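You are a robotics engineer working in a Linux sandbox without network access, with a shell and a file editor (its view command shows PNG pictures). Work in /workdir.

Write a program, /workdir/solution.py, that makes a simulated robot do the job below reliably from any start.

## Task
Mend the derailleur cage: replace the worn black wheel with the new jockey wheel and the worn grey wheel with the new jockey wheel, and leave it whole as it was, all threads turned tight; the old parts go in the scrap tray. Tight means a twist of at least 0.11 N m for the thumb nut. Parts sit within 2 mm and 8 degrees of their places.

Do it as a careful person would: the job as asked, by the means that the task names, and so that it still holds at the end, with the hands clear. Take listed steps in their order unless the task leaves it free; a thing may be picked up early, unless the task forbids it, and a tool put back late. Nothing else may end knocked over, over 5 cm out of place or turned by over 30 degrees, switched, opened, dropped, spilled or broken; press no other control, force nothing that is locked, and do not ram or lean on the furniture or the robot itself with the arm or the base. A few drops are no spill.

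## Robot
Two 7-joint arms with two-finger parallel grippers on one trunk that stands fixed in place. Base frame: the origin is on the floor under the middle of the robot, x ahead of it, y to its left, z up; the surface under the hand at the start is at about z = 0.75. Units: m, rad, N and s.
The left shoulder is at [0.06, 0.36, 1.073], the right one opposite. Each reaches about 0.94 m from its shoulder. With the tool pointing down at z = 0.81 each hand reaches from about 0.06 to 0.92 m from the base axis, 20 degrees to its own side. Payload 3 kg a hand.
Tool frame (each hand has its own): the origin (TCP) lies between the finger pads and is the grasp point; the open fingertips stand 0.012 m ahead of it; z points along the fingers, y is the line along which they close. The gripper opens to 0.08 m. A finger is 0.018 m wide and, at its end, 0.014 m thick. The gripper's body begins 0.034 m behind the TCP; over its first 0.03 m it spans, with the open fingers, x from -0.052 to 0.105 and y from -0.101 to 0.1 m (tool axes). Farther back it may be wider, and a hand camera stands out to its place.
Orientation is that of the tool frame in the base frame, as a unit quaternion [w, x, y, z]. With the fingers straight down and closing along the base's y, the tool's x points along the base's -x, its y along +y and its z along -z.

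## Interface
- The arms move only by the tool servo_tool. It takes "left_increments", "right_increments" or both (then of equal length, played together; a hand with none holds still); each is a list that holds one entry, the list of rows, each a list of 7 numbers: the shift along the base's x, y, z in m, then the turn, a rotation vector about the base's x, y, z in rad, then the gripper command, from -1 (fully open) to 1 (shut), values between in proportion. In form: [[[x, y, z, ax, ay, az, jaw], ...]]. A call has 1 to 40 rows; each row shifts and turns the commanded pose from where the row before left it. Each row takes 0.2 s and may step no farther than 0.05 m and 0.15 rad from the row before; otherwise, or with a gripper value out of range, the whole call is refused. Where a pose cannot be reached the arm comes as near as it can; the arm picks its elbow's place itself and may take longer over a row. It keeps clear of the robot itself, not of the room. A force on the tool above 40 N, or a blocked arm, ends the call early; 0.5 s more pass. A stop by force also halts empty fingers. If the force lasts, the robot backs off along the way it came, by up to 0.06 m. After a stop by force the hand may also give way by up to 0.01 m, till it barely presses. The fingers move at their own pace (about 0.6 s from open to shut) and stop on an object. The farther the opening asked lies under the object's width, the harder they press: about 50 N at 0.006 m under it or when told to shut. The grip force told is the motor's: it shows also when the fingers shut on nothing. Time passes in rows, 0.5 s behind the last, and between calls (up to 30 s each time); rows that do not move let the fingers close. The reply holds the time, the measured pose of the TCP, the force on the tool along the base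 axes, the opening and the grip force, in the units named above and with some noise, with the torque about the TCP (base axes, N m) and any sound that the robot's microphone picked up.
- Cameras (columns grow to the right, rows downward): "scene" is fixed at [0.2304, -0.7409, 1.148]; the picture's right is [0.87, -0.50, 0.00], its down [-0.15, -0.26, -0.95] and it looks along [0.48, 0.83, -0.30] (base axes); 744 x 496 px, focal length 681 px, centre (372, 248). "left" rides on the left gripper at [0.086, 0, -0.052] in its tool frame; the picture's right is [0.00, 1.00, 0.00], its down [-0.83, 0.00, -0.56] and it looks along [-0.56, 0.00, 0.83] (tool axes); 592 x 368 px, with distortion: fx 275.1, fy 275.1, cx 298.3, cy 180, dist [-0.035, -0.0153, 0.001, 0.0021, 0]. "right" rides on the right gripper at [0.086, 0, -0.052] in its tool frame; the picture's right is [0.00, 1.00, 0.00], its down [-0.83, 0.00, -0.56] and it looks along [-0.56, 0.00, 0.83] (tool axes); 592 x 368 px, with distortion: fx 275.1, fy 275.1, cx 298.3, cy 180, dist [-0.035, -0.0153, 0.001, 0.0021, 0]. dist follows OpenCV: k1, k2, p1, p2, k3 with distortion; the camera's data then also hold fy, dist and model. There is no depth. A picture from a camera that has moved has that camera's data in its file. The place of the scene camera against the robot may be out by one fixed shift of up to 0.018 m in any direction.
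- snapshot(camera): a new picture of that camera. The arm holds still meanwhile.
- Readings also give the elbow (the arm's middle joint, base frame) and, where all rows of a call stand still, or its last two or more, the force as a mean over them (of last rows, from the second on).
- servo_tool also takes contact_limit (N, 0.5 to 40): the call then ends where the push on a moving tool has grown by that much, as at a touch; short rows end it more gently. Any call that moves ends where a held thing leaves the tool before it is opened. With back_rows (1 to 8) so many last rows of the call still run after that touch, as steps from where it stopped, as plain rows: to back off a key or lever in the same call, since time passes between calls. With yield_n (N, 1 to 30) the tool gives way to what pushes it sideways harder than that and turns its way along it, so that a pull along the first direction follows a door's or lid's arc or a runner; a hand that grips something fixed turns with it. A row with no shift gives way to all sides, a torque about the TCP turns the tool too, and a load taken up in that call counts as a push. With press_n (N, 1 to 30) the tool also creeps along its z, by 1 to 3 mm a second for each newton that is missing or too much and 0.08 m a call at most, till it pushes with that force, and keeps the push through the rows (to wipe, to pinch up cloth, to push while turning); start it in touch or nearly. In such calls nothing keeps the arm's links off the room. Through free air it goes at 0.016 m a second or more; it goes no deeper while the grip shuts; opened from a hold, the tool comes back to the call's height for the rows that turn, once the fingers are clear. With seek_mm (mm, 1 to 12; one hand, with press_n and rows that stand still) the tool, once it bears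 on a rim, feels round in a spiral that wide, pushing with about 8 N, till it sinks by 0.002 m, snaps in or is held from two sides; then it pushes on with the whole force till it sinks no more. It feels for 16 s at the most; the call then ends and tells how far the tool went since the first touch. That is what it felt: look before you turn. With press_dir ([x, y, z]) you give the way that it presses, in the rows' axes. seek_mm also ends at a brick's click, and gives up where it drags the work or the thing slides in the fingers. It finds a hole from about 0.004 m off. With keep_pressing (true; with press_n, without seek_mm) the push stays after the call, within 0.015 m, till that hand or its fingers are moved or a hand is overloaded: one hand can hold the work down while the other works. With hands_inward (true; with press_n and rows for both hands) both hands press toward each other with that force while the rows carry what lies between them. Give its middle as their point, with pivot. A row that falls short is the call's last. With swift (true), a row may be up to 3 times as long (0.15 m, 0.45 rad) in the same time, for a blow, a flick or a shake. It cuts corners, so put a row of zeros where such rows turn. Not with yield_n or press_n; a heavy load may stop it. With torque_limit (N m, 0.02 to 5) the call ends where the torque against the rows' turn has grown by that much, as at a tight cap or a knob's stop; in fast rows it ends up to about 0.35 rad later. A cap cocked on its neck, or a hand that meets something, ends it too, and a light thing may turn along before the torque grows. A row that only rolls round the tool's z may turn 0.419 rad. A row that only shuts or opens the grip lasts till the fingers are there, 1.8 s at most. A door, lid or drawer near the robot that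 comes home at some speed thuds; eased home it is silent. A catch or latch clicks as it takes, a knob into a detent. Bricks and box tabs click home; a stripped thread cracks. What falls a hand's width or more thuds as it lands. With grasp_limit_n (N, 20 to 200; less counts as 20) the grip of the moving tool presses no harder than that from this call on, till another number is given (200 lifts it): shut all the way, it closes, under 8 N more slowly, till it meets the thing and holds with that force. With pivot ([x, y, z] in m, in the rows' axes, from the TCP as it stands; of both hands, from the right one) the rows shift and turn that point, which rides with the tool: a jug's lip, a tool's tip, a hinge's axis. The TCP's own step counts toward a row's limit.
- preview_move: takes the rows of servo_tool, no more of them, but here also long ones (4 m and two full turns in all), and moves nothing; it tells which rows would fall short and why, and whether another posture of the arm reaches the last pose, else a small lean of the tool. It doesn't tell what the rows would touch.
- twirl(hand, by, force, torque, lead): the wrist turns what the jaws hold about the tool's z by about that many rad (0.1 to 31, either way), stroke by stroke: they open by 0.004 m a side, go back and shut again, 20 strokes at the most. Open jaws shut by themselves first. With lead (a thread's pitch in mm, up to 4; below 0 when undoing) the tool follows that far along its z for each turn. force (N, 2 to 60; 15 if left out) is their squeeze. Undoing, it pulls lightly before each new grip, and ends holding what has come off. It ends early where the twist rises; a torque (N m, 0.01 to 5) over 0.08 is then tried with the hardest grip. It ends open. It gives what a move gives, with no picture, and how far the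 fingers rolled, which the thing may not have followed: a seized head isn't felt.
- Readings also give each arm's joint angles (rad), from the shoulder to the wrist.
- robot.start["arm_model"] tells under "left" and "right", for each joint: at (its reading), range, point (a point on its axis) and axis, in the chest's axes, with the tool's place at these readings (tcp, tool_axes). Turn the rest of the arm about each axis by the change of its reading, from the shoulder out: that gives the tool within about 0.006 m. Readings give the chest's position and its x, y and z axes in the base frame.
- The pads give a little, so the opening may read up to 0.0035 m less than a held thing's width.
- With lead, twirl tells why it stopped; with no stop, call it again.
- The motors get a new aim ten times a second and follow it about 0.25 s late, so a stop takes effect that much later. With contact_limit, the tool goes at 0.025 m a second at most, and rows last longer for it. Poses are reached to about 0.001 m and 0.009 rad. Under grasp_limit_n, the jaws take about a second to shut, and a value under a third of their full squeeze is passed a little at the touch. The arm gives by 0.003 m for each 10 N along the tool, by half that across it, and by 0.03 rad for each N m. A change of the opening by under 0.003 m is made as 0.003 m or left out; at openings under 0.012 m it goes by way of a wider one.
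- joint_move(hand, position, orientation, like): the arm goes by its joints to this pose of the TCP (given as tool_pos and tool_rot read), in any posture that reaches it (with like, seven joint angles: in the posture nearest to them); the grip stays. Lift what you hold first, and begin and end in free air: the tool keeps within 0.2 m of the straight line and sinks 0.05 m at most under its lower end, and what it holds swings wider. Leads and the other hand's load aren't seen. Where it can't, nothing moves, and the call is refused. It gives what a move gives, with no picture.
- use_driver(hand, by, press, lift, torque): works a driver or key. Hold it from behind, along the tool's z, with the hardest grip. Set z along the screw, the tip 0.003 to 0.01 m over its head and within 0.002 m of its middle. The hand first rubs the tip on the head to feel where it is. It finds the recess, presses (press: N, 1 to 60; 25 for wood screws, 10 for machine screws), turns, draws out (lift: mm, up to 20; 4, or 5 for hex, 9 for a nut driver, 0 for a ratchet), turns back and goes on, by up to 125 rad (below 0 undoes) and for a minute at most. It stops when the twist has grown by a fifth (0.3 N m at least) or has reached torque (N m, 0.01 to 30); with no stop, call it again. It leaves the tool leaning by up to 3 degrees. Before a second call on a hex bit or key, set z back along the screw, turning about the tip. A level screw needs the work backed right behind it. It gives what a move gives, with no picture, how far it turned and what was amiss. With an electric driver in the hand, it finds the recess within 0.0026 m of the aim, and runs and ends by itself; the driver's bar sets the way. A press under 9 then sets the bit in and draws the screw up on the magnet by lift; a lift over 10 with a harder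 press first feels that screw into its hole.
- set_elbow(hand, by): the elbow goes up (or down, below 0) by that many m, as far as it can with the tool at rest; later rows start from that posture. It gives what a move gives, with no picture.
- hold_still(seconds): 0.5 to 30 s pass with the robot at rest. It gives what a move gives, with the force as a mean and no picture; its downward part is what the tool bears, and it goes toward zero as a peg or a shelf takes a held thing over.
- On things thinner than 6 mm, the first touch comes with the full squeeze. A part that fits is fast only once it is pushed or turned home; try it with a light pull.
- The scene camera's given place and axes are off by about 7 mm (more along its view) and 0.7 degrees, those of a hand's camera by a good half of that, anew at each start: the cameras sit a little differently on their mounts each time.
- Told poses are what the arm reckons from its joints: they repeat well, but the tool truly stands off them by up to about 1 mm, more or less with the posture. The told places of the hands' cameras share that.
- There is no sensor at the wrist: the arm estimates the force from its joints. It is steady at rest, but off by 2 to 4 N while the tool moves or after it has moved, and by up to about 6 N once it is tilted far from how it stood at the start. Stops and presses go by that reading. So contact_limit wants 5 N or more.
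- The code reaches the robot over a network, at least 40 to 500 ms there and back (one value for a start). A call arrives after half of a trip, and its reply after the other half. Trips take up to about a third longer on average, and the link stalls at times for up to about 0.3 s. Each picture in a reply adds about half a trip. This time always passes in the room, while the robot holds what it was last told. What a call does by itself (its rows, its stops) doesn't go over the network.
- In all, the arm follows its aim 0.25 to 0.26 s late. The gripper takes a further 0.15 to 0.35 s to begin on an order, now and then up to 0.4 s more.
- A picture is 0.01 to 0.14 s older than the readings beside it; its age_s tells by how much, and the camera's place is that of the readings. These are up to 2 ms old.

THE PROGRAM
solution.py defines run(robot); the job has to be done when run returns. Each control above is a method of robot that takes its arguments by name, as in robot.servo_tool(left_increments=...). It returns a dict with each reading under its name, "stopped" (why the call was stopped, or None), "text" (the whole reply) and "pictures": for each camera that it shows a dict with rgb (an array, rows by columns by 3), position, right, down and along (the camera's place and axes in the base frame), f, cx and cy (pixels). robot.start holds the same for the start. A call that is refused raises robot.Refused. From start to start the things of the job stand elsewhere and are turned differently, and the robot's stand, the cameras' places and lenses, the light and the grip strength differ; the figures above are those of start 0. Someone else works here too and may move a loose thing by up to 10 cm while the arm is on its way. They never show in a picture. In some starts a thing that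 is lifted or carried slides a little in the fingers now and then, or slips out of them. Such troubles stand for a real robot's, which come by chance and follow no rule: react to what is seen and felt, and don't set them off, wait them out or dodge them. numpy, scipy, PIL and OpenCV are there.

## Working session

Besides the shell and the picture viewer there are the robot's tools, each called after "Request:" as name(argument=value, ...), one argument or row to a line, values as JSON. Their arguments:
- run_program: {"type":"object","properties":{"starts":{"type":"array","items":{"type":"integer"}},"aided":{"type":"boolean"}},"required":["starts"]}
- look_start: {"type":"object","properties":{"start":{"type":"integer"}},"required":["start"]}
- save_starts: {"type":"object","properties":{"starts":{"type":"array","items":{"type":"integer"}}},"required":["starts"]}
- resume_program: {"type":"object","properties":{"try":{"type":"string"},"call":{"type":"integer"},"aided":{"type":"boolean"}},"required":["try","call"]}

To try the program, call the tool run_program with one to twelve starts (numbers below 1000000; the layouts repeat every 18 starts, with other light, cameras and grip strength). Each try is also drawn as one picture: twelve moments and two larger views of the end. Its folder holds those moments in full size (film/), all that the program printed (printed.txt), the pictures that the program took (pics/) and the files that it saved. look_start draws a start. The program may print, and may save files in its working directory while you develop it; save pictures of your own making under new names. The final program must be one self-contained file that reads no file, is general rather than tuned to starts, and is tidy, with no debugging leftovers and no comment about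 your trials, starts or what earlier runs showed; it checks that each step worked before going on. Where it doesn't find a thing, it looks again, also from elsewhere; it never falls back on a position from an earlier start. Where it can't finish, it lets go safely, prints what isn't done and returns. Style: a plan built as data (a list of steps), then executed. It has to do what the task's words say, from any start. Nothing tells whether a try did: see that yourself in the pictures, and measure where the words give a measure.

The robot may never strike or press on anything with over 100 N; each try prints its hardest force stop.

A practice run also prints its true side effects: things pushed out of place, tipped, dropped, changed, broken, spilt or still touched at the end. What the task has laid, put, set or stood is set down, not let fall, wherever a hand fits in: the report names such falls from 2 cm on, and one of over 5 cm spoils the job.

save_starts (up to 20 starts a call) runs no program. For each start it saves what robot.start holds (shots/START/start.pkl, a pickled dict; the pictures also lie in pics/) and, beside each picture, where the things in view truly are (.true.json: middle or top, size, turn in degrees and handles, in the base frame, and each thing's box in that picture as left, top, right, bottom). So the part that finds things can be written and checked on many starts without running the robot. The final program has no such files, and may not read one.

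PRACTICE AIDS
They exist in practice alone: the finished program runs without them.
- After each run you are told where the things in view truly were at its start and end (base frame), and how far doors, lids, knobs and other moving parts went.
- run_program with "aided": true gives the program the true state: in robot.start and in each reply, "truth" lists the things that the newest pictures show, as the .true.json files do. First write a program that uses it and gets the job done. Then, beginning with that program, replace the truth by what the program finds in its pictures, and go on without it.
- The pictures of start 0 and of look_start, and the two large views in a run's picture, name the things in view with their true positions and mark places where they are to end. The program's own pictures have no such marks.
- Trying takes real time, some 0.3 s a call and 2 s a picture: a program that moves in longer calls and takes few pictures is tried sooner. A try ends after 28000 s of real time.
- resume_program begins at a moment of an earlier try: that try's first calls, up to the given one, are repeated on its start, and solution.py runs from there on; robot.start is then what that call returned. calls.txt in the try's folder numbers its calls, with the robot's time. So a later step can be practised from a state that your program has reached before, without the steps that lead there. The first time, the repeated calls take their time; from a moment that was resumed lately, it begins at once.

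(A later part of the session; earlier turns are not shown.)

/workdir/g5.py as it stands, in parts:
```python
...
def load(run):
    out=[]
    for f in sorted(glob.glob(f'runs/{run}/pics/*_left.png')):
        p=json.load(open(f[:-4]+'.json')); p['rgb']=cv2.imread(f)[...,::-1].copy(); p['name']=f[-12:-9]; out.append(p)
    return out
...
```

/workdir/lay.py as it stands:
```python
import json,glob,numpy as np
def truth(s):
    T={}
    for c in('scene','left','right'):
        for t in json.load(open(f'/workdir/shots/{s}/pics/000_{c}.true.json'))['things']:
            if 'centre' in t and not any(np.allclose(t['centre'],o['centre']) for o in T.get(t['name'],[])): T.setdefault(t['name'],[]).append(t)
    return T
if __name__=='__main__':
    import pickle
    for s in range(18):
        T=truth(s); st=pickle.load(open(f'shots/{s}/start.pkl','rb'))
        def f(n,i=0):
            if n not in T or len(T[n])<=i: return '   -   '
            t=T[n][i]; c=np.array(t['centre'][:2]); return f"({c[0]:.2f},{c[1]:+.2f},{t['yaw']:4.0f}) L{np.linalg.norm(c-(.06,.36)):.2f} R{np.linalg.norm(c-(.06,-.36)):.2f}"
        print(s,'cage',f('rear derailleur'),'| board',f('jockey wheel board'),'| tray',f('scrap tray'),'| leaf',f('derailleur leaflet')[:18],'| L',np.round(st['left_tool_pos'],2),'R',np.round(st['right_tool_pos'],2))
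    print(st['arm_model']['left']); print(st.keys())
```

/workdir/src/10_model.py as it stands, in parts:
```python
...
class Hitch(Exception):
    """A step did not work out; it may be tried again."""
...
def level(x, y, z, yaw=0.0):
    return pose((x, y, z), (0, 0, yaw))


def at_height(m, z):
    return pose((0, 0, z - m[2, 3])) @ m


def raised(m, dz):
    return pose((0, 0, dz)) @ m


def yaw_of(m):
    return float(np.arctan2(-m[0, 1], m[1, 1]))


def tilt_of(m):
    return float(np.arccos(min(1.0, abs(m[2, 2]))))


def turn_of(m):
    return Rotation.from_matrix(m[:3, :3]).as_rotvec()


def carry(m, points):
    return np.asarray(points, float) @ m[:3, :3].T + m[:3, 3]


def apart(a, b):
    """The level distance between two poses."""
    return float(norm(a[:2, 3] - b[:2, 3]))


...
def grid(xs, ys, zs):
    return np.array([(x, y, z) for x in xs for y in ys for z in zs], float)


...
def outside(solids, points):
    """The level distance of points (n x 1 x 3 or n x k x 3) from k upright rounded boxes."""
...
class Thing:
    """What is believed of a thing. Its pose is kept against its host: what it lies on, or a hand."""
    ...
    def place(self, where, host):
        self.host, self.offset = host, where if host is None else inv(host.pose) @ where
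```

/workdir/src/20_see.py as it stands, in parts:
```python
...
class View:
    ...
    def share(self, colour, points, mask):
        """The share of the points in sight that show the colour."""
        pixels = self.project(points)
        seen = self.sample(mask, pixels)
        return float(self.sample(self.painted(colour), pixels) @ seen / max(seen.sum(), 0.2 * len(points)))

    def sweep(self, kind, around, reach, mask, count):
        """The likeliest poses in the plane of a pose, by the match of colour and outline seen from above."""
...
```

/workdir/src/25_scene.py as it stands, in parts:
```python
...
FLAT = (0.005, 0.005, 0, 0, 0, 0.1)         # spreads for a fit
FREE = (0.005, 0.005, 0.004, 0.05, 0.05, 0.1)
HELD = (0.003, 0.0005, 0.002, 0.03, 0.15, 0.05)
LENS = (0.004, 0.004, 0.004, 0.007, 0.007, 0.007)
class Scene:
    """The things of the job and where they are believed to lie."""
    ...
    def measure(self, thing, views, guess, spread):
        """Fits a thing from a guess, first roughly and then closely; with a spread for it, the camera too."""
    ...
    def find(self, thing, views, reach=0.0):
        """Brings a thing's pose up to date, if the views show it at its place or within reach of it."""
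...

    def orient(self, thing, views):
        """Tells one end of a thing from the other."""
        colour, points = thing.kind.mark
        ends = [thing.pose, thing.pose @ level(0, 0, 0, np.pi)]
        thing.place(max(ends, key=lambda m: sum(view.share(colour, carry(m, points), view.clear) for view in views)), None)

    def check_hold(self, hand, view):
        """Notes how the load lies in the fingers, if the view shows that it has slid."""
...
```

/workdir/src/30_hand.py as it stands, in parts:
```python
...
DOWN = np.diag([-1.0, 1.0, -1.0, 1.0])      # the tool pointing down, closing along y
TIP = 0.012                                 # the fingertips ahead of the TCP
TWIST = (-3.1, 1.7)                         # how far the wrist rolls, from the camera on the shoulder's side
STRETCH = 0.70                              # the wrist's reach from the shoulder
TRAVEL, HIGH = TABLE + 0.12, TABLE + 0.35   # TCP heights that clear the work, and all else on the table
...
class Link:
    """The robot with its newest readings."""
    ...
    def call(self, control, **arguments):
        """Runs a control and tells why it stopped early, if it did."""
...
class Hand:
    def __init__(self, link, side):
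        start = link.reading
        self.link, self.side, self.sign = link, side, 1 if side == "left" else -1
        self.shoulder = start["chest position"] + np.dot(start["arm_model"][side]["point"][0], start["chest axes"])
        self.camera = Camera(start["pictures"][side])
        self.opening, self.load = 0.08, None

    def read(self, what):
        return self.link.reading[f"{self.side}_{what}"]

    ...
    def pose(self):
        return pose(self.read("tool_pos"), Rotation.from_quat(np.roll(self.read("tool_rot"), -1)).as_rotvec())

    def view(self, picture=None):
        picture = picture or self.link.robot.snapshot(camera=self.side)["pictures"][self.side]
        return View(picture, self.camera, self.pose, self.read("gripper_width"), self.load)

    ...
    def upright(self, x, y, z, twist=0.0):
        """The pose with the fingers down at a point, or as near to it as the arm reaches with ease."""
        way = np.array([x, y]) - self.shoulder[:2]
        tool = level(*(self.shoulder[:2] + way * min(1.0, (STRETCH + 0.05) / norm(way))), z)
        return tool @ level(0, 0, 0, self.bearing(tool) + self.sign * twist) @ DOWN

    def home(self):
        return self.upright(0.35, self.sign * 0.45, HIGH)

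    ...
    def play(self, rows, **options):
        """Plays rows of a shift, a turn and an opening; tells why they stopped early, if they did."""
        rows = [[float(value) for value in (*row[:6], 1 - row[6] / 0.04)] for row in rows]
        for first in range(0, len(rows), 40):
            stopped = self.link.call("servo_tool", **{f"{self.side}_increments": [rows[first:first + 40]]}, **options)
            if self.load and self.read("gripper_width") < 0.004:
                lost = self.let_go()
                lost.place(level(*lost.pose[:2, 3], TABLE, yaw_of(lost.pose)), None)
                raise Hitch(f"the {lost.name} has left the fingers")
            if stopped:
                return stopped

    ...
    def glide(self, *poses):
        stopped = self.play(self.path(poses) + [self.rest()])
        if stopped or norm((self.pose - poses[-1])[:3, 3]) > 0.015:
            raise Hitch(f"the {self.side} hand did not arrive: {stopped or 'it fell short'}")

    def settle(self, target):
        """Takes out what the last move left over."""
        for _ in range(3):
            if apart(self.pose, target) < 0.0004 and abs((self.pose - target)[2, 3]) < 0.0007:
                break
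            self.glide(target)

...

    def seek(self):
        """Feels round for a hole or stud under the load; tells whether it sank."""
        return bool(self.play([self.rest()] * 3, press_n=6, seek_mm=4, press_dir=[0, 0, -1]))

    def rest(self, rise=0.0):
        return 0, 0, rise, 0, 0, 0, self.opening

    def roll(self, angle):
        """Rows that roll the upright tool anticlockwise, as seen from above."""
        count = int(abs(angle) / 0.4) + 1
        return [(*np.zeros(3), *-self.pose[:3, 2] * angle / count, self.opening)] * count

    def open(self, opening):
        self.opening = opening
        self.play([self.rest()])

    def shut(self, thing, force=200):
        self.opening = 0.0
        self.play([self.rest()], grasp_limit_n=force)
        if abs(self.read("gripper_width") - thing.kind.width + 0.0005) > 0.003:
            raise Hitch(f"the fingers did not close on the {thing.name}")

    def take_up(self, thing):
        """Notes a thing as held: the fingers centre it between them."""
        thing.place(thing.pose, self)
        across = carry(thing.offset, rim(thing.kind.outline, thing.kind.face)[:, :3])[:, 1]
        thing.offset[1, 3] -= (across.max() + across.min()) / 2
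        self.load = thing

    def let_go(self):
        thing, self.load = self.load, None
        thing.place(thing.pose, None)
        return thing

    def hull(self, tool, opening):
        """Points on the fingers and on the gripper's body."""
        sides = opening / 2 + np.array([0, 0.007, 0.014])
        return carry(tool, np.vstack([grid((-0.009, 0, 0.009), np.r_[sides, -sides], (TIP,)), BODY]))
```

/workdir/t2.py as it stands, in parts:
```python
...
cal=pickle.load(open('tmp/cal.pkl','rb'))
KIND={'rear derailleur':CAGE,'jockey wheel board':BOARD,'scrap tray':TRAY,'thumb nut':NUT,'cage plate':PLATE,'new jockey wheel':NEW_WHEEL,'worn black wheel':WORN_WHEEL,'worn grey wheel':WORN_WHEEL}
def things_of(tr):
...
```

```bash
cd /workdir; cat > src/40_job.py <<'E'
# ---------------------------------------------------------------- the job

ALL_ROUND = np.pi / 2 + np.arange(2 * TEETH) * np.pi / TEETH    # tool yaws that pinch a wheel at a tooth's tip
ENDWAYS = (0.0, np.pi)
LEANS = (0.0, 0.15, -0.15, 0.3, -0.3, 0.45, -0.45, 0.6, -0.6)
HOVER = 0.058               # from this far over a thing the camera sees it past the fingers
GAP = 0.012                 # the open fingers stand this much wider than a part
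STROKE = TWIST[1] - TWIST[0]
LEAD = PITCH * STROKE / (2 * np.pi)
LOOKOUTS = [[(0.42, 0.35), (0.42, 0.1), (0.42, -0.15)], [(0.58, 0.0), (0.6, 0.25), (0.55, 0.55), (0.3, 0.55)]]


class Place(NamedTuple):
    host: str
    spots: list             # (u, v) on the host
    height: float
    turns: tuple = ALL_ROUND    # the tool's yaws against the host
    slack: float = 0.002    # how far from a spot a part may sit


SHELF = Place("board", [(-0.06, -0.095), (0.06, -0.095), (0, -0.097), (0, 0.02)], 0.009, slack=0.03)
BARS = Place("board", [(0, -0.052)], 0.021, ENDWAYS, 0.03)
SCRAP = Place("tray", grid((-0.017, 0.017), (-0.02, 0.02), (0,))[:, :2], 0.004, (-np.pi / 2, np.pi / 2), 0.035)


def on_stud(u, height, turns=ALL_ROUND):
    return Place("cage", [(u, 0)], height, turns)


def things_at_the_start():
    cage, board = Thing("cage", CAGE), Thing("board", BOARD)
    return [cage, board, Thing("tray", TRAY),
            Thing("worn black wheel", WORN_WHEEL, cage, level(-STUD, 0, WHEEL_SEAT)),
            Thing("worn grey wheel", WORN_WHEEL, cage, level(STUD, 0, WHEEL_SEAT)),
            Thing("plate", PLATE, cage, level(0, 0, PLATE_SEAT)),
            Thing("first nut", NUT, cage, level(-STUD, 0, NUT_SEAT)),
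            Thing("second nut", NUT, cage, level(STUD, 0, NUT_SEAT)),
            Thing("first new wheel", NEW_WHEEL, board, level(0.046, 0.084, 0.0165)),
            Thing("second new wheel", NEW_WHEEL, board, level(-0.046, 0.084, 0.0165))]


def cheapest(options):
    return min(options, key=lambda option: option[0])


class Job:
    def __init__(self, robot):
        self.link = Link(robot)
        self.hands = [Hand(self.link, side) for side in ("left", "right")]
        self.scene = Scene(things_at_the_start())
        self.first_views = [hand.view(robot.start["pictures"][hand.side]) for hand in self.hands]
        self.hand = None

    # choosing a hand and a grip

    def cost(self, hand, tool, thing, where):
        """How awkward a tool pose is with a part at a pose: far, twisted, or near to other things."""
        twist, stretch = hand.twist(tool), hand.stretch(tool)
        if not TWIST[0] <= twist <= TWIST[1] or stretch > STRETCH:
            return np.inf
        points = np.vstack([hand.hull(tool, thing.kind.width + GAP), carry(raised(where, 0.004), thing.kind.sole)])
        solids = self.scene.solids(but=thing)
        gaps = np.maximum(outside(solids, points[:, None]), points[:, 2:] - solids[:, 6]).min(axis=0)
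        crowding = (np.clip(2 - gaps / 0.002, 0, None) ** 2).sum()
        return crowding + max(0, (stretch - 0.66) / 0.03) ** 2 + 0.1 * twist ** 2 + 0.2 * abs(twist - hand.twist(hand.pose))

    def best_put(self, hand, tool, thing, place):
        """The cost and the tool pose of the best way to set down a part as that tool pose holds it."""
        host, grip, options = self.scene[place.host].pose, inv(thing.pose) @ tool, []
        for spot in place.spots:
            for turn in place.turns:
                yaw = turn + yaw_of(thing.pose) - yaw_of(tool)
                where = host @ level(*spot, place.height, yaw)
                swapped = thing.kind is PLATE and place.host == "cage" and np.cos(yaw) < 0
                options.append((self.cost(hand, where @ grip, thing, where) + 3 * swapped, where @ grip))
        return cheapest(options)

    def best_grip(self, thing, place, leans):
        """The hand and the tool pose that suit a part best, both where it lies and where it is to go."""
        kind, where, options = thing.kind, thing.pose, []
        middle = carry(where, (0, 0, kind.face))
        for lean in leans:
            back = pose(turn=(0, lean, 0)) @ pose((0, 0, TIP + kind.tips - kind.face - 0.005 * abs(lean))) @ DOWN
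            tools = [level(*middle, yaw_of(where) + turn) @ back for turn in (ENDWAYS if kind is PLATE else ALL_ROUND)]
            for hand in self.hands:
                costs = [self.cost(hand, tool, thing, where) for tool in tools]
                extra = 6 * abs(lean) + 2 * (hand is not self.hand)
                options += [(costs[i] + self.best_put(hand, tools[i], thing, place)[0] + extra, hand, tools[i])
                            for i in np.argsort(costs)[:2] if costs[i] < np.inf]
        return cheapest(options + [(np.inf, None, None)])

    # getting there

    def travel(self, target):
        """Goes over the top to a pose. Round the tray, where tall things stand close, the hand does not turn."""
        here, tray = self.hand.pose, self.scene["tray"]
        if apart(here, target) < 0.008 and norm(turn_of(inv(here) @ target)) < 0.35:
            return self.hand.glide(target)
        way = [at_height(m, max(TRAVEL, here[2, 3], target[2, 3])) for m in (here, target)]
        near = [m for m in way if tray.known and apart(m, tray.pose) < 0.1]
        if len(near) == 1:
            shift = (way[0] + way[1] - 2 * near[0])[:3, 3]
            way.insert(1, pose(shift * 0.15 / max(0.15, norm(shift))) @ near[0])
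        self.hand.glide(*way, target)

    def view_from(self, tool):
        self.travel(tool)
        return self.hand.view()

    def use(self, hand):
        """Makes a hand the one that works; the other goes out of its way."""
        if self.hand not in (None, hand):
            self.travel(self.hand.home())
        self.hand = hand

    def calibrate(self):
        """Learns how the camera sits on the hand, from views of the cage all round."""
        hand, cage = self.hand, self.scene["cage"]
        hand.opening, hand.camera.error = 0.08, np.zeros(6)
        if not self.scene.find(cage, [self.view_from(hand.upright(*cage.pose[:2, 3], TRAVEL + 0.08))], 0.15):
            self.search(cage)
        views = [self.view_from(hand.upright(*cage.pose[:2, 3], TRAVEL + 0.02 + 0.04 * (i % 2), twist))
                 for i, twist in enumerate(np.linspace(TWIST[1], TWIST[0], 6))]
        for _ in range(3):
            found = self.scene.measure(cage, views, cage.pose, FLAT + LENS)
            cage.place(found.pose, None)
            self.scene.orient(cage, views)
        if found.agreement < CAGE.sure:
            raise Hitch(f"the views of the {hand.side} camera do not agree")
        hand.camera.calibrated = True

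    def search(self, thing):
        """Looks for a thing from higher up and from several sides."""
        hand = self.hand
        for reach, twists in ((0.18, (-0.4, 0.4)), (0.18, (-2.6, -1.8)), (0.3, (0.8, 1.5)), (0.4, (-1.0, -0.3))):
            above = [hand.upright(*thing.pose[:2, 3], TABLE + 0.26, twist) for twist in twists]
            views = [self.view_from(hand.upright(*carry(m, (0.3 * reach, 0, 0)), twist)) for m, twist in zip(above, twists)]
            if self.scene.find(thing, views, reach):
                return
        raise Hitch(f"the {thing.name} is not to be seen")

    def look(self, tool, thing):
        """Finds a thing and what it lies on in two views from over a tool pose, or else searches for it."""
        hand, hover = self.hand, raised(tool, HOVER)
        higher = at_height(hover, max(TRAVEL, hover[2, 3] + 0.03))
        aside = min((higher @ pose((0, y, 0)) for y in (-0.045, 0.045)), key=hand.stretch)
        views = [self.view_from(m) for m in sorted((aside, hover), key=lambda m: m is hover and apart(m, hand.pose) > 0.01)]
        views.sort(key=lambda view: apart(view.tool, aside))
        if hand.load:
            self.scene.check_hold(hand, views[-1])
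        if thing.host:
            self.scene.find(thing.host, views, 0.15)
        if not self.scene.find(thing, views, 0.15):
            self.search(thing)

    def approach(self, thing, choose):
        """Takes a hand over the tool pose that choose() gives, and looks until the thing is where it was expected."""
        if thing.kind.width and thing.host is None:
            self.search(thing)
        seen = False
        for _ in range(6):
            cost, hand, tool = choose()
            if cost == np.inf:
                raise Hitch(f"the {thing.name} is out of reach")
            if seen and hand is self.hand:
                self.travel(raised(tool, HOVER))
                hand.settle(raised(tool, HOVER), 0.001)
                return tool
            self.use(hand)
            if not hand.camera.calibrated:
                self.calibrate()
                continue
            if not hand.load:
                hand.opening = thing.kind.width + GAP
            expected = thing.pose
            self.look(tool, thing)
            seen = norm((thing.pose - expected)[:3, 3]) < 0.015
        raise Hitch(f"the {thing.name} does not keep still")

    # handling a part

    def pick(self, thing, place):
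        tool = self.approach(thing, lambda: self.best_grip(thing, place, LEANS))
        self.hand.feel(tool[2, 3], 0.005)
        if self.hand.pose[2, 3] - tool[2, 3] > thing.kind.face - thing.kind.tips - 0.0015:
            raise Hitch(f"the fingers do not get down to the {thing.name}")
        self.hand.shut(thing)
        self.lift(thing)

    def lift(self, thing):
        hand, host, offset = self.hand, thing.host, thing.offset
        hand.take_up(thing)
        if not hand.feel(hand.pose[2, 3] + 0.025, 0.004):
            hand.load, thing.host, thing.offset = None, host, offset
            raise Hitch(f"the {thing.name} does not come off")

    def put(self, thing, place):
        hand, host = self.hand, self.scene[place.host]

        def choose():
            cost, best = self.best_put(hand, hand.pose, thing, place)
            return cost, hand, best

        tool = self.approach(host, choose)
        threaded = host.kind is CAGE
        ready = raised(tool, STUD_TOP + 0.003 - place.height if threaded else 0.008)
        if hand.feel(ready[2, 3], 0.005) and threaded:
            hand.settle(ready)
        for _ in range(4):
            hand.feel(tool[2, 3] - 0.0015)
            if hand.pose[2, 3] - tool[2, 3] < min(place.slack, 0.012):
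                thing.place(tool @ thing.offset, host)
                return self.release()
            if not (threaded and hand.seek()):
                break
        raise Hitch(f"the {thing.name} does not go down to its place")

    def release(self):
        """Opens the fingers and draws them off upward."""
        hand = self.hand
        hand.load = None
        hand.open(min(0.08, max(hand.opening, hand.read("gripper_width") + GAP)))
        hand.play([hand.rest(0.015)] * 2)

    def lies_at(self, thing, place):
        """The spot of a place where a part is believed to lie, as a pose against its host; or None."""
        offset = inv(self.scene[place.host].pose) @ thing.pose
        for spot in place.spots:
            if norm(offset[:3, 3] - (*spot, place.height)) < place.slack and tilt_of(offset) < 50 * place.slack:
                return level(*spot, place.height, yaw_of(offset))

    def confirm(self, thing, place, tool):
        """Looks whether a part lies at a place."""
        self.look(tool, thing)
        seat = self.lies_at(thing, place)
        if seat is None:
            raise Hitch(f"the {thing.name} is not at its place")
        host = self.scene[place.host]
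        thing.place(host.pose @ seat if host.kind is CAGE else thing.pose, host)

    def straddle(self, nut, place, sense):
        """Sets the open fingers round a nut, wound up for a stroke: anticlockwise 1, clockwise -1."""
        def choose():
            cost, hand, tool = self.best_grip(nut, place, (0.0,))
            if hand:
                wound = TWIST[0] if sense * hand.sign > 0 else TWIST[1]
                tool = tool @ level(0, 0, 0, hand.sign * (hand.twist(tool) - wound))
            return cost, hand, tool

        tool = self.approach(nut, choose)
        if not self.hand.feel(tool[2, 3], 0.005):
            raise Hitch(f"the fingers do not get down to the {nut.name}")
        self.hand.settle(tool)

    def stroke(self, nut, sense, force, last=False):
        """Turns a nut as far as the wrist goes; unless it is the last stroke, the fingers open and go back."""
        hand = self.hand
        hand.shut(nut, force)
        rows = [hand.rest(min(0, sense * LEAD))] + hand.roll(sense * STROKE) + [hand.rest()]
        if not last:
            hand.opening = NUT.width + GAP
            rows += [hand.rest()] + hand.roll(-sense * STROKE) + [hand.rest(max(0, sense * LEAD))]
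        stopped = hand.play(rows)
        if stopped:
            raise Hitch(f"turning the {nut.name} was stopped: {stopped}")
        nut.offset = raised(nut.offset, sense * LEAD)

    # the steps

    def survey(self):
        """Finds the cage, the board and the tray from above."""
        for hand in reversed(self.hands):
            self.use(hand)
        wanted, credits = [self.scene[name] for name in ("cage", "board", "tray")], {}
        views, self.first_views = self.first_views, []
        for lookouts in LOOKOUTS:
            views += [self.view_from(level(x, y, HIGH) @ DOWN) for x, y in lookouts]
            for thing in wanted:
                credits[thing] = self.scene.discover(thing, views)
            wanted = [thing for thing in wanted if not credits[thing]]
            if not wanted:
                return
        raise Hitch(f"the {wanted[0].name} is not to be seen")

    def undo(self, name):
        """Screws a nut off its stud, and keeps it in the fingers."""
        nut = self.scene[name]
        if nut.host is not self.scene["cage"]:
            return
        self.straddle(nut, SHELF, 1)
        for left in reversed(range(max(2, int((NUT_FREE - nut.offset[2, 3]) / LEAD) + 1))):
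            self.stroke(nut, 1, 200, last=not left)
            nut.offset[2, 3] = min(nut.offset[2, 3], NUT_FREE)
        self.lift(nut)

    def bring(self, name, place):
        """Takes a part from wherever it is to a place."""
        thing = self.scene[name]
        if not thing.held:
            self.pick(thing, place)
        self.put(thing, place)
        self.confirm(thing, place, raised(self.hand.pose, -0.03))

    def tighten(self, name, place):
        """Runs a nut down its stud with a light grip, turns it till the twist rises, and nips it up."""
        nut = self.scene[name]
        self.straddle(nut, place, -1)
        hand = self.hand
        for _ in range(int((nut.offset[2, 3] - NUT_SEAT) / LEAD)):
            self.stroke(nut, -1, 20)
        nut.offset[2, 3] = NUT_SEAT
        seated = hand.upright(*hand.pose[:2, 3], nut.pose[2, 3] + NUT.tips + TIP)
        for torque in (0.16, 0.16, 0.14, 0.12):
            stopped = self.link.call("twirl", hand=hand.side, by=6, lead=PITCH * 1000, torque=torque, force=20)
            hand.glide(seated)
            if "torque asked for" in (stopped or ""):
                break
        else:
            raise Hitch(f"the {nut.name} does not come tight")
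        hand.shut(nut)
        hand.play(hand.roll(-0.05) * 6 + [hand.rest()])
        self.release()
        self.confirm(nut, place, seated)

    def withdraw(self):
        """Takes the hand well clear of the work."""
        self.travel(self.hand.home())

    # when a step has gone wrong

    def recover(self, regrip):
        """Frees the hand. With regrip, its load is set down, to be taken up afresh."""
        hand = self.hand
        if not hand.load:
            return self.release()
        hand.play([hand.rest(0.015)] * 2)
        if regrip:
            self.put(hand.load, BARS if hand.load.kind is PLATE else SHELF)

    def give_up(self):
        hand = self.hand
        for resort in (lambda: self.recover(True), lambda: hand.load and hand.feel(TABLE, 0.004), self.release, self.withdraw):
            try:
                resort()
            except Hitch as hitch:
                print(hitch)


class Step(NamedTuple):
    words: str
    action: object
    arguments: tuple = ()


PLAN = [
    Step("find the cage, the board and the tray", Job.survey),
    Step("undo the first nut", Job.undo, ("first nut",)),
    Step("lay the first nut aside", Job.bring, ("first nut", SHELF)),
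    Step("undo the second nut", Job.undo, ("second nut",)),
    Step("lay the second nut aside", Job.bring, ("second nut", SHELF)),
    Step("lay the plate aside", Job.bring, ("plate", BARS)),
    Step("scrap the worn black wheel", Job.bring, ("worn black wheel", SCRAP)),
    Step("fit a new wheel in its place", Job.bring, ("first new wheel", on_stud(-STUD, WHEEL_SEAT))),
    Step("scrap the worn grey wheel", Job.bring, ("worn grey wheel", SCRAP)),
    Step("fit a new wheel in its place", Job.bring, ("second new wheel", on_stud(STUD, WHEEL_SEAT))),
    Step("put the plate back", Job.bring, ("plate", on_stud(0, PLATE_SEAT, ENDWAYS))),
    Step("set the first nut on its stud", Job.bring, ("first nut", on_stud(-STUD, NUT_FREE))),
    Step("tighten the first nut", Job.tighten, ("first nut", on_stud(-STUD, NUT_SEAT))),
    Step("set the second nut on its stud", Job.bring, ("second nut", on_stud(STUD, NUT_FREE))),
    Step("tighten the second nut", Job.tighten, ("second nut", on_stud(STUD, NUT_SEAT))),
    Step("take the hands clear", Job.withdraw),
]
TRIES = 6


def execute(job, step):
    """Carries out a step, with fresh tries after a hitch; tells whether it was done."""
    for tried in range(TRIES):
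        try:
            if tried:
                job.recover(regrip=tried % 2 == 0)
            step.action(job, *step.arguments)
            return True
        except Hitch as hitch:
            print(f"Trying to {step.words}: {hitch}.")
    return False


def run(robot):
    job = Job(robot)
    for number, step in enumerate(PLAN):
        if not execute(job, step):
            job.give_up()
            print("Not done: " + "; ".join(step.words for step in PLAN[number:]) + ".")
            return
    print("The cage is mended and the worn wheels are in the scrap tray.")
E
python - <<'E'
p='/workdir/src/30_hand.py'; s=open(p).read()
old=s[s.index('    def settle('):s.index('    def seek(')]
new='''    def settle(self, target, within=0.0004):
        """Takes out what the last move left over."""
        for _ in range(3):
            if apart(self.pose, target) < within and abs((self.pose - target)[2, 3]) < 2 * within:
                break
            self.glide(target)

    def feel(self, height, step=0.002):
        """Goes straight up or down to a height, but stops at a touch; tells whether it got there."""
        while True:
            way = height - self.pose[2, 3]
            count = int(abs(way) / step) + 1
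            stopped = self.play([self.rest(way / count)] * count, contact_limit=7)
            left = abs(height - self.pose[2, 3])
            if not stopped or left < 0.002:
                return True
            if abs(way) - left < 0.002:
                return False

'''
s=s.replace(old,new)
s=s.replace('''                lost = self.let_go()
''','''                lost, self.load = self.load, None
''')
old=s[s.index('    def let_go('):s.index('    def hull(')]
s=s.replace(old,'')
open(p,'w').write(s)
p='/workdir/src/25_scene.py'; s=open(p).read()
s=s.replace('''    def orient(self''','''    def discover(self, thing, views):
        """Seeks a thing all over the table, view by view; tells whether it was found."""
        best, shown = 0.0, None
        for view in views:
            for guess in view.sweep(thing.kind, level(0.62, 0.1, TABLE), 0.55, view.clear, 3):
                found = self.measure(thing, [view], guess, ROUGH)
                credit = self.credit(thing, [view], found)
                if credit > best:
                    best, shown = credit, found.pose
        if best:
            thing.place(level(*shown[:2, 3], TABLE, yaw_of(shown)), None)
            if thing.kind.mark:
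                self.orient(thing, views)
        return best > 0

    def orient(self''')
s=s.replace('''HELD = (''','''ROUGH = (0.02, 0.02, 0.004, 0.01, 0.01, 0.2)
HELD = (''')
open(p,'w').write(s)
p='/workdir/src/40_job.py'; s=open(p).read()
s=s.replace('''        wanted, credits = [self.scene[name] for name in ("cage", "board", "tray")], {}
''','''        wanted = [self.scene[name] for name in ("cage", "board", "tray")]
''').replace('''            for thing in wanted:
                credits[thing] = self.scene.discover(thing, views)
            wanted = [thing for thing in wanted if not credits[thing]]
''','''            wanted = [thing for thing in wanted if not self.scene.discover(thing, views)]
''')
open(p,'w').write(s)
E
cat > t10.py <<'E'
import pickle,glob,sys,time
for f in sorted(glob.glob('/workdir/src/[1-4]*.py')): exec(open(f).read())
from lay import truth
class R: pass
for s in map(int,sys.argv[1:]):
    r=R(); r.start=pickle.load(open(f'shots/{s}/start.pkl','rb')); T=truth(s); job=Job(r); sc=job.scene; out=f'{s:2d}'
    for name,n in(('rear derailleur','cage'),('jockey wheel board','board'),('scrap tray','tray')):
      out+=' |'; th=sc[n]
      for v in job.first_views:
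        res=[]
        for c in v.sweep(th.kind,level(0.62,0.1,TABLE),0.55,v.clear,3):
            F=sc.measure(th,[v],c,ROUGH); cr=sc.credit(th,[v],F)
            d=norm(F.pose[:2,3]-T[name][0]['centre'][:2]) if name in T else -1
            sh=v.share(th.kind.colour,carry(F.pose,th.kind.skin),v.clear)
            if F.agreement>.4: res.append(f"{'' if d<.03 else 'X'}{'*' if cr else ''}{F.agreement:.2f}/{F.firmness:.0f}/{sh:.1f}"+(f"({d*1e3:.0f})" if d<.06 else ''))
        out+=f' :'+','.join(res)
    print(out,flush=True)
E
(python t10.py 0 1 2 3 4 5 6 7 8 > tmp/a.txt & python t10.py 9 10 11 12 13 14 15 16 17 > tmp/b.txt; wait); cat tmp/a.txt tmp/b.txt
```

```text
 0 | :*0.85/184/0.8(5) :*0.76/150/0.8(6),X0.44/92/0.7 | :*0.98/42/0.8(5),X0.42/1/0.6,X0.44/0/0.5 : | : :
 1 | :*0.79/35/0.9(9) :*0.85/237/0.8(3),X*0.61/77/1.0,X0.47/43/0.7 | :*1.00/100/0.9(4),X0.44/12/0.5 : | :X*0.97/26/1.0(34) :*1.00/37/1.0(3)
 2 | :*0.73/188/0.7(9),X*0.82/14/0.9 :*0.76/158/0.8(1) | :*1.00/50/0.8(-1000) :0.78/3/0.6(-1000) | :*0.97/26/1.0(27) :*1.00/29/1.0(4),X0.54/6/0.7(44),X0.47/10/0.7(56)
 3 | :*0.60/162/0.7(5) :X0.42/110/0.7,*0.77/200/0.7(11) | :*0.99/98/0.9(2),X0.54/2/0.9 : | : :*1.00/38/1.0(9),X0.43/1/0.8(44)
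 4 | :*0.72/168/0.7(5) :X0.49/144/0.9,*0.79/206/0.8(10) | :*0.99/98/0.8(2),X0.55/6/0.9 :X0.43/12/0.4(49) | : :*1.00/37/1.0(8)
 5 | :*0.81/187/0.9(3) :*0.85/242/0.7(2),X0.49/150/1.0,X0.43/100/0.8 | :*1.00/96/0.8(4),X0.43/11/0.5 : | :X0.42/3/0.7(40),X0.94/0/1.0(40) :*1.00/37/1.0(3)
 6 | :*0.91/230/0.8(2),X0.46/82/0.5 :*0.75/165/0.8(7) | :*0.99/60/0.8(2),X0.53/7/1.0 : | :*1.00/27/1.0(3),*0.99/24/1.0(4),X0.44/13/0.6 :*1.00/37/1.0(6)
 7 | : :*0.91/223/0.8(6) | :*1.00/50/0.9(6),X0.58/1/1.0 :1.00/0/0.8(1) | :*0.97/26/1.0(25) :*0.98/27/1.0(12)
 8 | :*0.72/191/0.7(9) :*0.75/177/0.8(10),X0.41/90/0.6 | :*1.00/100/0.8(4),X0.47/1/0.8 : | :1.00/0/1.0(25),X0.42/4/0.6(37),X0.51/14/0.7(47) :
 9 | :*0.71/193/0.7(5) : | :*1.00/99/0.9(9) : | : :*1.00/37/1.0(4)
10 | :*0.75/186/0.8(5) :*0.74/153/0.8(8) | :*1.00/100/0.8(4),X0.60/9/0.9 : | :0.88/0/1.0(18) :*1.00/37/1.0(7)
11 | :X0.48/23/1.0,*0.84/229/0.6(8) :*0.81/247/0.7(4),X0.45/67/0.8 | :*1.00/50/0.8(6),X0.55/1/1.0 : | : :*1.00/39/1.0(3)
12 | :*0.74/160/0.9(3) :*0.74/163/0.9(6) | :*1.00/86/0.8(1),X0.44/6/0.7,X0.48/4/0.6 : | : :*0.97/22/1.0(9)
13 | : :*0.74/145/0.8(1),X0.44/23/0.9,X*0.70/26/0.9 | :X*0.70/44/0.5(37),X*0.66/16/1.0(45) : | : :*1.00/37/1.0(0)
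14 | :*0.80/205/0.7(8),X0.46/55/0.4 :*0.69/162/0.9(5) | :*0.99/63/0.9(7),X0.61/10/1.0,X0.45/1/0.6 : | : :*1.00/38/1.0(3)
15 | :*0.79/225/0.7(6) :X*0.72/28/1.0,*0.80/202/0.9(6) | :*1.00/80/0.9(4),X0.56/2/1.0 : | :*1.00/10/1.0(24),X0.78/0/1.0(32),X0.53/13/0.6(53) :*1.00/37/1.0(5)
16 | :*0.72/175/0.7(7) :X0.45/136/1.0,*0.77/148/0.8(3) | :*1.00/95/0.9(8),X0.50/9/0.7 : | : :*0.98/28/1.0(4),X0.42/8/0.6
17 | :*0.86/226/0.8(3),X*0.80/22/1.0 :*0.87/206/0.7(4),X0.46/89/0.8 | :*1.00/99/0.8(2),X0.57/5/0.9 :*1.00/38/0.8(8) | : :*1.00/38/1.0(4)
```

```bash
cd /workdir && ls -la . src runs && wc -l src/*.py && cat src/10_model.py
```

```text
.:
total 136
drwxr-xr-x  9 agent agent 4096 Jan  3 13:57 .
drwxr-xr-x 22 root  root  4096 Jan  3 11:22 ..
drwxr-xr-x  2 agent agent 4096 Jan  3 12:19 __pycache__
-rw-r--r--  1 agent agent  949 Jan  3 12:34 g0.py
-rw-r--r--  1 agent agent 1494 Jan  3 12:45 g1.py
-rw-r--r--  1 agent agent 1703 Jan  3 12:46 g2.py
-rw-r--r--  1 agent agent  571 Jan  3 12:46 g3.py
-rw-r--r--  1 agent agent 1606 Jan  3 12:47 g4.py
-rw-r--r--  1 agent agent 1429 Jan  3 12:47 g5.py
-rw-r--r--  1 agent agent  558 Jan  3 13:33 g6.py
-rw-r--r--  1 agent agent  712 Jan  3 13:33 g7.py
-rw-r--r--  1 agent agent 1010 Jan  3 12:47 geom_old.py
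-rw-r--r--  1 agent agent 1002 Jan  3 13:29 lay.py
-rw-r--r--  1 agent agent  842 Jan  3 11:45 mont.py
drwxr-xr-x  2 agent agent 4096 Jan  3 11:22 pics
drwxr-xr-x 21 agent agent 4096 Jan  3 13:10 runs
drwxr-xr-x 20 agent agent 4096 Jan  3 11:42 shots
-rw-r--r--  1 agent agent 2551 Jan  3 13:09 solution.py
drwxr-xr-x  2 agent agent 4096 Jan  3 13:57 src
drwxr-xr-x  3 agent agent 4096 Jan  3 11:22 start0
-rw-r--r--  1 agent agent 1856 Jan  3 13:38 t1.py
-rw-r--r--  1 agent agent  979 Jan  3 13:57 t10.py
-rw-r--r--  1 agent agent 2461 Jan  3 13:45 t2.py
-rw-r--r--  1 agent agent 1146 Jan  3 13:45 t3.py
-rw-r--r--  1 agent agent  444 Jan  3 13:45 t4.py
-rw-r--r--  1 agent agent 1472 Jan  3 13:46 t5.py
-rw-r--r--  1 agent agent 1330 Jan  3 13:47 t6.py
-rw-r--r--  1 agent agent  979 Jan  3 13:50 t7.py
-rw-r--r--  1 agent agent 1083 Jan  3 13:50 t8.py
-rw-r--r--  1 agent agent 1097 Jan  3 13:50 t9.py
drwxr-xr-x  2 agent agent 4096 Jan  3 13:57 tmp
-rw-r--r--  1 agent agent 5189 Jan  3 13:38 vis0.py
-rw-r--r--  1 agent agent 3044 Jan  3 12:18 xlib.py

runs:
total 84
drwxr-xr-x 21 agent agent 4096 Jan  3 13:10 .
drwxr-xr-x  9 agent agent 4096 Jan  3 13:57 ..
drwxr-xr-x  4 agent agent 4096 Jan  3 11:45 002_start0
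drwxr-xr-x  4 agent agent 4096 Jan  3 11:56 003_start0
drwxr-xr-x  4 agent agent 4096 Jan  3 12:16 004_start0
drwxr-xr-x  4 agent agent 4096 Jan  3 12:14 004_start4
drwxr-xr-x  4 agent agent 4096 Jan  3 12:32 005_start0
drwxr-xr-x  4 agent agent 4096 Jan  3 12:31 005_start10
drwxr-xr-x  4 agent agent 4096 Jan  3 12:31 005_start4
drwxr-xr-x  4 agent agent 4096 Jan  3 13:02 006_start0
drwxr-xr-x  4 agent agent 4096 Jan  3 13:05 006_start10
drwxr-xr-x  4 agent agent 4096 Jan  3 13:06 006_start14
drwxr-xr-x  4 agent agent 4096 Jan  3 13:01 006_start15
drwxr-xr-x  4 agent agent 4096 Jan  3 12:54 006_start3
drwxr-xr-x  4 agent agent 4096 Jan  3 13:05 006_start4
drwxr-xr-x  4 agent agent 4096 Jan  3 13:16 007_start0
drwxr-xr-x  4 agent agent 4096 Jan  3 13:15 007_start10
drwxr-xr-x  4 agent agent 4096 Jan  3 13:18 007_start14
drwxr-xr-x  4 agent agent 4096 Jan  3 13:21 007_start15
drwxr-xr-x  4 agent agent 4096 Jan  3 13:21 007_start3
drwxr-xr-x  4 agent agent 4096 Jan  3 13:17 007_start4

src:
total 68
drwxr-xr-x 2 agent agent  4096 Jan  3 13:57 .
drwxr-xr-x 9 agent agent  4096 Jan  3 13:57 ..
-rw-r--r-- 1 agent agent  9131 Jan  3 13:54 10_model.py
-rw-r--r-- 1 agent agent 10353 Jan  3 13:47 20_see.py
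-rw-r--r-- 1 agent agent  6823 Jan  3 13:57 25_scene.py
-rw-r--r-- 1 agent agent  6993 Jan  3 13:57 30_hand.py
-rw-r--r-- 1 agent agent 18125 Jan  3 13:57 40_job.py
  244 src/10_model.py
  187 src/20_see.py
  129 src/25_scene.py
  155 src/30_hand.py
  394 src/40_job.py
 1109 total
"""Mends a derailleur cage: nuts and plate off, worn wheels out, new wheels in, plate and nuts back on.

Things are found by fitting their edges in the pictures of the hand cameras, and are looked at again
before every touch. Units are m, rad and N. A thing's own frame has its origin at the middle of its foot.
"""
from dataclasses import dataclass
from typing import NamedTuple

import cv2
import numpy as np
from numpy.linalg import inv, norm
from scipy.spatial.transform import Rotation

TABLE = 0.75


class Hitch(Exception):
    """A step did not work out; it may be tried again."""


# ---------------------------------------------------------------- poses

def pose(position=(0, 0, 0), turn=(0, 0, 0)):
    """A 4 x 4 pose from a position and a rotation vector."""
    m = np.eye(4)
    m[:3, :3] = cv2.Rodrigues(np.array(turn, float))[0]
    m[:3, 3] = position
    return m


def level(x, y, z, yaw=0.0):
    return pose((x, y, z), (0, 0, yaw))


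def at_height(m, z):
    return pose((0, 0, z - m[2, 3])) @ m


def raised(m, dz):
    return pose((0, 0, dz)) @ m


def yaw_of(m):
    return float(np.arctan2(-m[0, 1], m[1, 1]))


def tilt_of(m):
    return float(np.arccos(min(1.0, abs(m[2, 2]))))


def turn_of(m):
    return Rotation.from_matrix(m[:3, :3]).as_rotvec()


def carry(m, points):
    return np.asarray(points, float) @ m[:3, :3].T + m[:3, 3]


def apart(a, b):
    """The level distance between two poses."""
    return float(norm(a[:2, 3] - b[:2, 3]))


def wrap(angle, period=2 * np.pi):
    return (angle + period / 2) % period - period / 2


def grid(xs, ys, zs):
    return np.array([(x, y, z) for x in xs for y in ys for z in zs], float)


# ---------------------------------------------------------------- shapes

def contour(corners, step):
    """Rows (x, y, normal x, normal y) at even steps along a closed anticlockwise line."""
    line = np.vstack([corners, corners[:1]])
    length = np.r_[0, np.cumsum(norm(np.diff(line, axis=0), axis=1))]
    at = np.linspace(0, length[-1], max(10, int(length[-1] / step)), endpoint=False)
    points = np.c_[np.interp(at, length, line[:, 0]), np.interp(at, length, line[:, 1])]
    along = np.roll(points, -1, 0) - np.roll(points, 1, 0)
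    return np.c_[points, along[:, ::-1] * (1, -1) / norm(along, axis=1, keepdims=True)]


def arc(radius, x=0.0, y=0.0, begin=0.0, end=2 * np.pi):
    angle = np.linspace(begin, end, 221)
    return np.c_[x + radius * np.cos(angle), y + radius * np.sin(angle)]


def circle(radius, x=0.0):
    return contour(arc(radius, x), 0.0012)


def rectangle(length, width, corner):
    x, y = length / 2 - corner, width / 2 - corner
    half = np.vstack([arc(corner, x, y, 0, np.pi / 2), arc(corner, -x, y, np.pi / 2, np.pi)])
    return contour(np.vstack([half, -half]), 0.004)


def cog(root, tip, sharpness):
    phase = np.abs(wrap(np.linspace(0, 2 * TEETH, 221), 2))
    return contour(arc(root + (tip - root) * phase ** sharpness), 0.0015)


def bone():
    half = np.vstack([arc(0.0135, STUD, 0, -np.pi / 2, np.pi / 2), arc(0.062, 0, 0.06975, -1.147, -1.995)])
    return contour(np.vstack([half, -half]), 0.002)


def rim(line, z, tint=(0, 0, 0), side=0):
    """Edge points: position, normal, the side they show on (1 near, -1 far), the colour step to the inside."""
    one = np.ones((len(line), 1))
    return np.hstack([line[:, :2], one * z, line[:, 2:], one * 0, one * side, one * tint])


def silhouette(line, foot, top, tint=(0, 0, 0)):
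    return np.vstack([rim(line, foot, tint, 1), rim(line, top, tint, -1)])


def disc(u, v, radius, top):
    return u, v, radius, radius, radius, top


def outside(solids, points):
    """The level distance of points (n x 1 x 3 or n x k x 3) from k upright rounded boxes."""
    x, y, yaw, half_u, half_v, corner, _ = solids.T
    dx, dy = points[..., 0] - x, points[..., 1] - y
    u = np.abs(dx * np.cos(yaw) + dy * np.sin(yaw)) - half_u + corner
    v = np.abs(dy * np.cos(yaw) - dx * np.sin(yaw)) - half_v + corner
    return np.hypot(np.maximum(u, 0), np.maximum(v, 0)) + np.minimum(np.maximum(u, v), 0) - corner


# ---------------------------------------------------------------- the things of the job

TOP = (0, 0, 0, 9, 9, 0, TABLE)     # the table as a solid
STUD = 0.037                # the studs stand this far from the middle of the cage
STUD_TOP = 0.077
WHEEL_SEAT, PLATE_SEAT, NUT_SEAT = 0.0558, 0.0652, 0.0677
NUT_FREE = 0.073            # a nut's foot where it rests on the plain tip of its stud
PITCH = 0.0008
TEETH = 11

COLOURS = {                 # ranges of log(red / green) and of log(green / blue)
    "green": ((-3.0, -0.17), (-0.05, 0.7)),
    "red": ((0.45, 4.0), (-0.4, 0.35)),
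    "wood": ((0.1, 0.45), (0.15, 0.7)),
    "brass": ((-0.05, 0.7), (0.65, 4.0)),
    "drab": ((-0.17, 0.42), (-0.5, 0.62)),
}
GREENER, REDDER, WARMER = (-1, 1, 0), (1, -1, 0), (0.7, 0, -0.7)


@dataclass(eq=False)
class Kind:
    outline: np.ndarray     # as seen from above
    face: float             # the height at which that outline is sought
    colour: str
    edges: np.ndarray
    period: float           # the least turn that maps it onto itself; 0 if it is round
    solids: list            # (u, v, half length, half width, corner radius, top)
    sure: float             # the share of its edges that a picture must bear out
    mark: tuple = None      # a colour and points that show it, to tell one end from the other
    width: float = 0.0      # between the fingers; 0 for what is not picked up
    tips: float = 0.0       # the fingertips' height over its foot in a grip

    @property
    def radius(self):
        return float(norm(self.outline[:, :2], axis=1).max())

    @property
    def sole(self):
        """Points under its rim and half way in."""
        points = rim(self.outline[::3], 0)[:, :3]
        return np.vstack([points, points / 2])

    @property
    def skin(self):
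        """Points that show its colour."""
        return rim(self.outline * 0.75, self.face)[:, :3]

    def solids_at(self, m):
        return [(*carry(m, (u, v, 0))[:2], yaw_of(m), half_u, half_v, corner, m[2, 3] + top)
                for u, v, half_u, half_v, corner, top in self.solids]


def plate_edges(z):
    return np.vstack([rim(bone(), z)] + [rim(circle(0.0022, u), z) for u in (-0.014, 0, 0.014)])


def wheel_kind(teeth, hub, colour, tint):
    edges = np.vstack([silhouette(teeth, 0.0036, 0.0058, tint), rim(circle(hub), 0.0094, np.negative(tint)),
                       rim(circle(0.0042), 0.0094)])
    return Kind(teeth, 0.005, colour, edges, 2 * np.pi / TEETH, [disc(0, 0, 0.0243, 0.0094)],
                sure=0.5, width=0.048, tips=0.0007)


BASE, SLAB, RIM = rectangle(0.15, 0.12, 0.001), rectangle(0.2, 0.25, 0.001), rectangle(0.15, 0.11, 0.009)
CAGE = Kind(
    BASE, 0.011, "green", np.vstack([silhouette(BASE, 0.0035, 0.014, GREENER), plate_edges(WHEEL_SEAT)]), np.pi,
    [(0, 0, 0.075, 0.06, 0, 0.014), (0, 0, 0.0505, 0.0135, 0.0135, WHEEL_SEAT), disc(0.047, 0.043, 0.013, 0.044),
     disc(-STUD, 0, 0.003, STUD_TOP), disc(STUD, 0, 0.003, STUD_TOP)],
    sure=0.55, mark=("green", grid((-0.052, -0.047, -0.042), (-0.048, -0.043, -0.038), (0.014,))))
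BOARD = Kind(
    SLAB, 0.006, "wood", silhouette(SLAB, 0.0, 0.009, WARMER), np.pi,
    [(0, 0, 0.1, 0.125, 0, 0.009)] + [(u, -0.052, 0.0025, 0.015, 0, 0.021) for u in (-0.0265, 0.0265)]
    + [disc(u, v, 0.007, top) for u in (-0.046, 0.046) for v, top in ((0.008, 0.023), (0.084, 0.0165))],
    sure=0.65,
    mark=("red", np.vstack([rim(circle(0.017, u), 0.022)[:, :3] + (0, 0.084, 0) for u in (-0.046, 0.046)])))
TRAY = Kind(
    RIM, 0.016, "red", silhouette(RIM, 0.001, 0.028, REDDER), np.pi,
    [(0, 0, 0.075, 0.055, 0, 0.004)] + [(u, 0, 0.002, 0.055, 0, 0.028) for u in (-0.073, 0.073)]
    + [(0, v, 0.075, 0.002, 0, 0.028) for v in (-0.053, 0.053)], sure=0.55)
PLATE = Kind(
    bone(), 0.0025, "drab", np.vstack([plate_edges(0.0025), rim(bone(), 0.0, side=1)]), np.pi,
    [(0, 0, 0.0505, 0.0135, 0.0135, 0.0025)], sure=0.65, width=0.017, tips=-0.0037)
NUT = Kind(
    circle(0.0087), 0.01, "brass",
    np.vstack([rim(circle(0.0087), 0.01), rim(circle(0.0087), 0.0, side=1), rim(circle(0.0027), 0.01)]),
    0.0, [disc(0, 0, 0.009, 0.01)], sure=0.7, width=0.017, tips=0.0025)
NEW_WHEEL = wheel_kind(cog(0.0186, 0.025, 1.6), 0.011, "red", REDDER)
WORN_WHEEL = wheel_kind(cog(0.0183, 0.0244, 3.7), 0.0102, "drab", (0, 0, 0))


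class Thing:
    """What is believed of a thing. Its pose is kept against its host: what it lies on, or a hand."""

    def __init__(self, name, kind, host=None, offset=None):
        self.name, self.kind, self.host, self.offset = name, kind, host, offset

    @property
    def pose(self):
        return self.offset if self.host is None else self.host.pose @ self.offset

    @property
    def known(self):
        return self.offset is not None and (not isinstance(self.host, Thing) or self.host.known)

    @property
    def held(self):
        return self.host is not None and not isinstance(self.host, Thing)

    def place(self, where, host):
        self.host, self.offset = host, where if host is None else inv(host.pose) @ where
```

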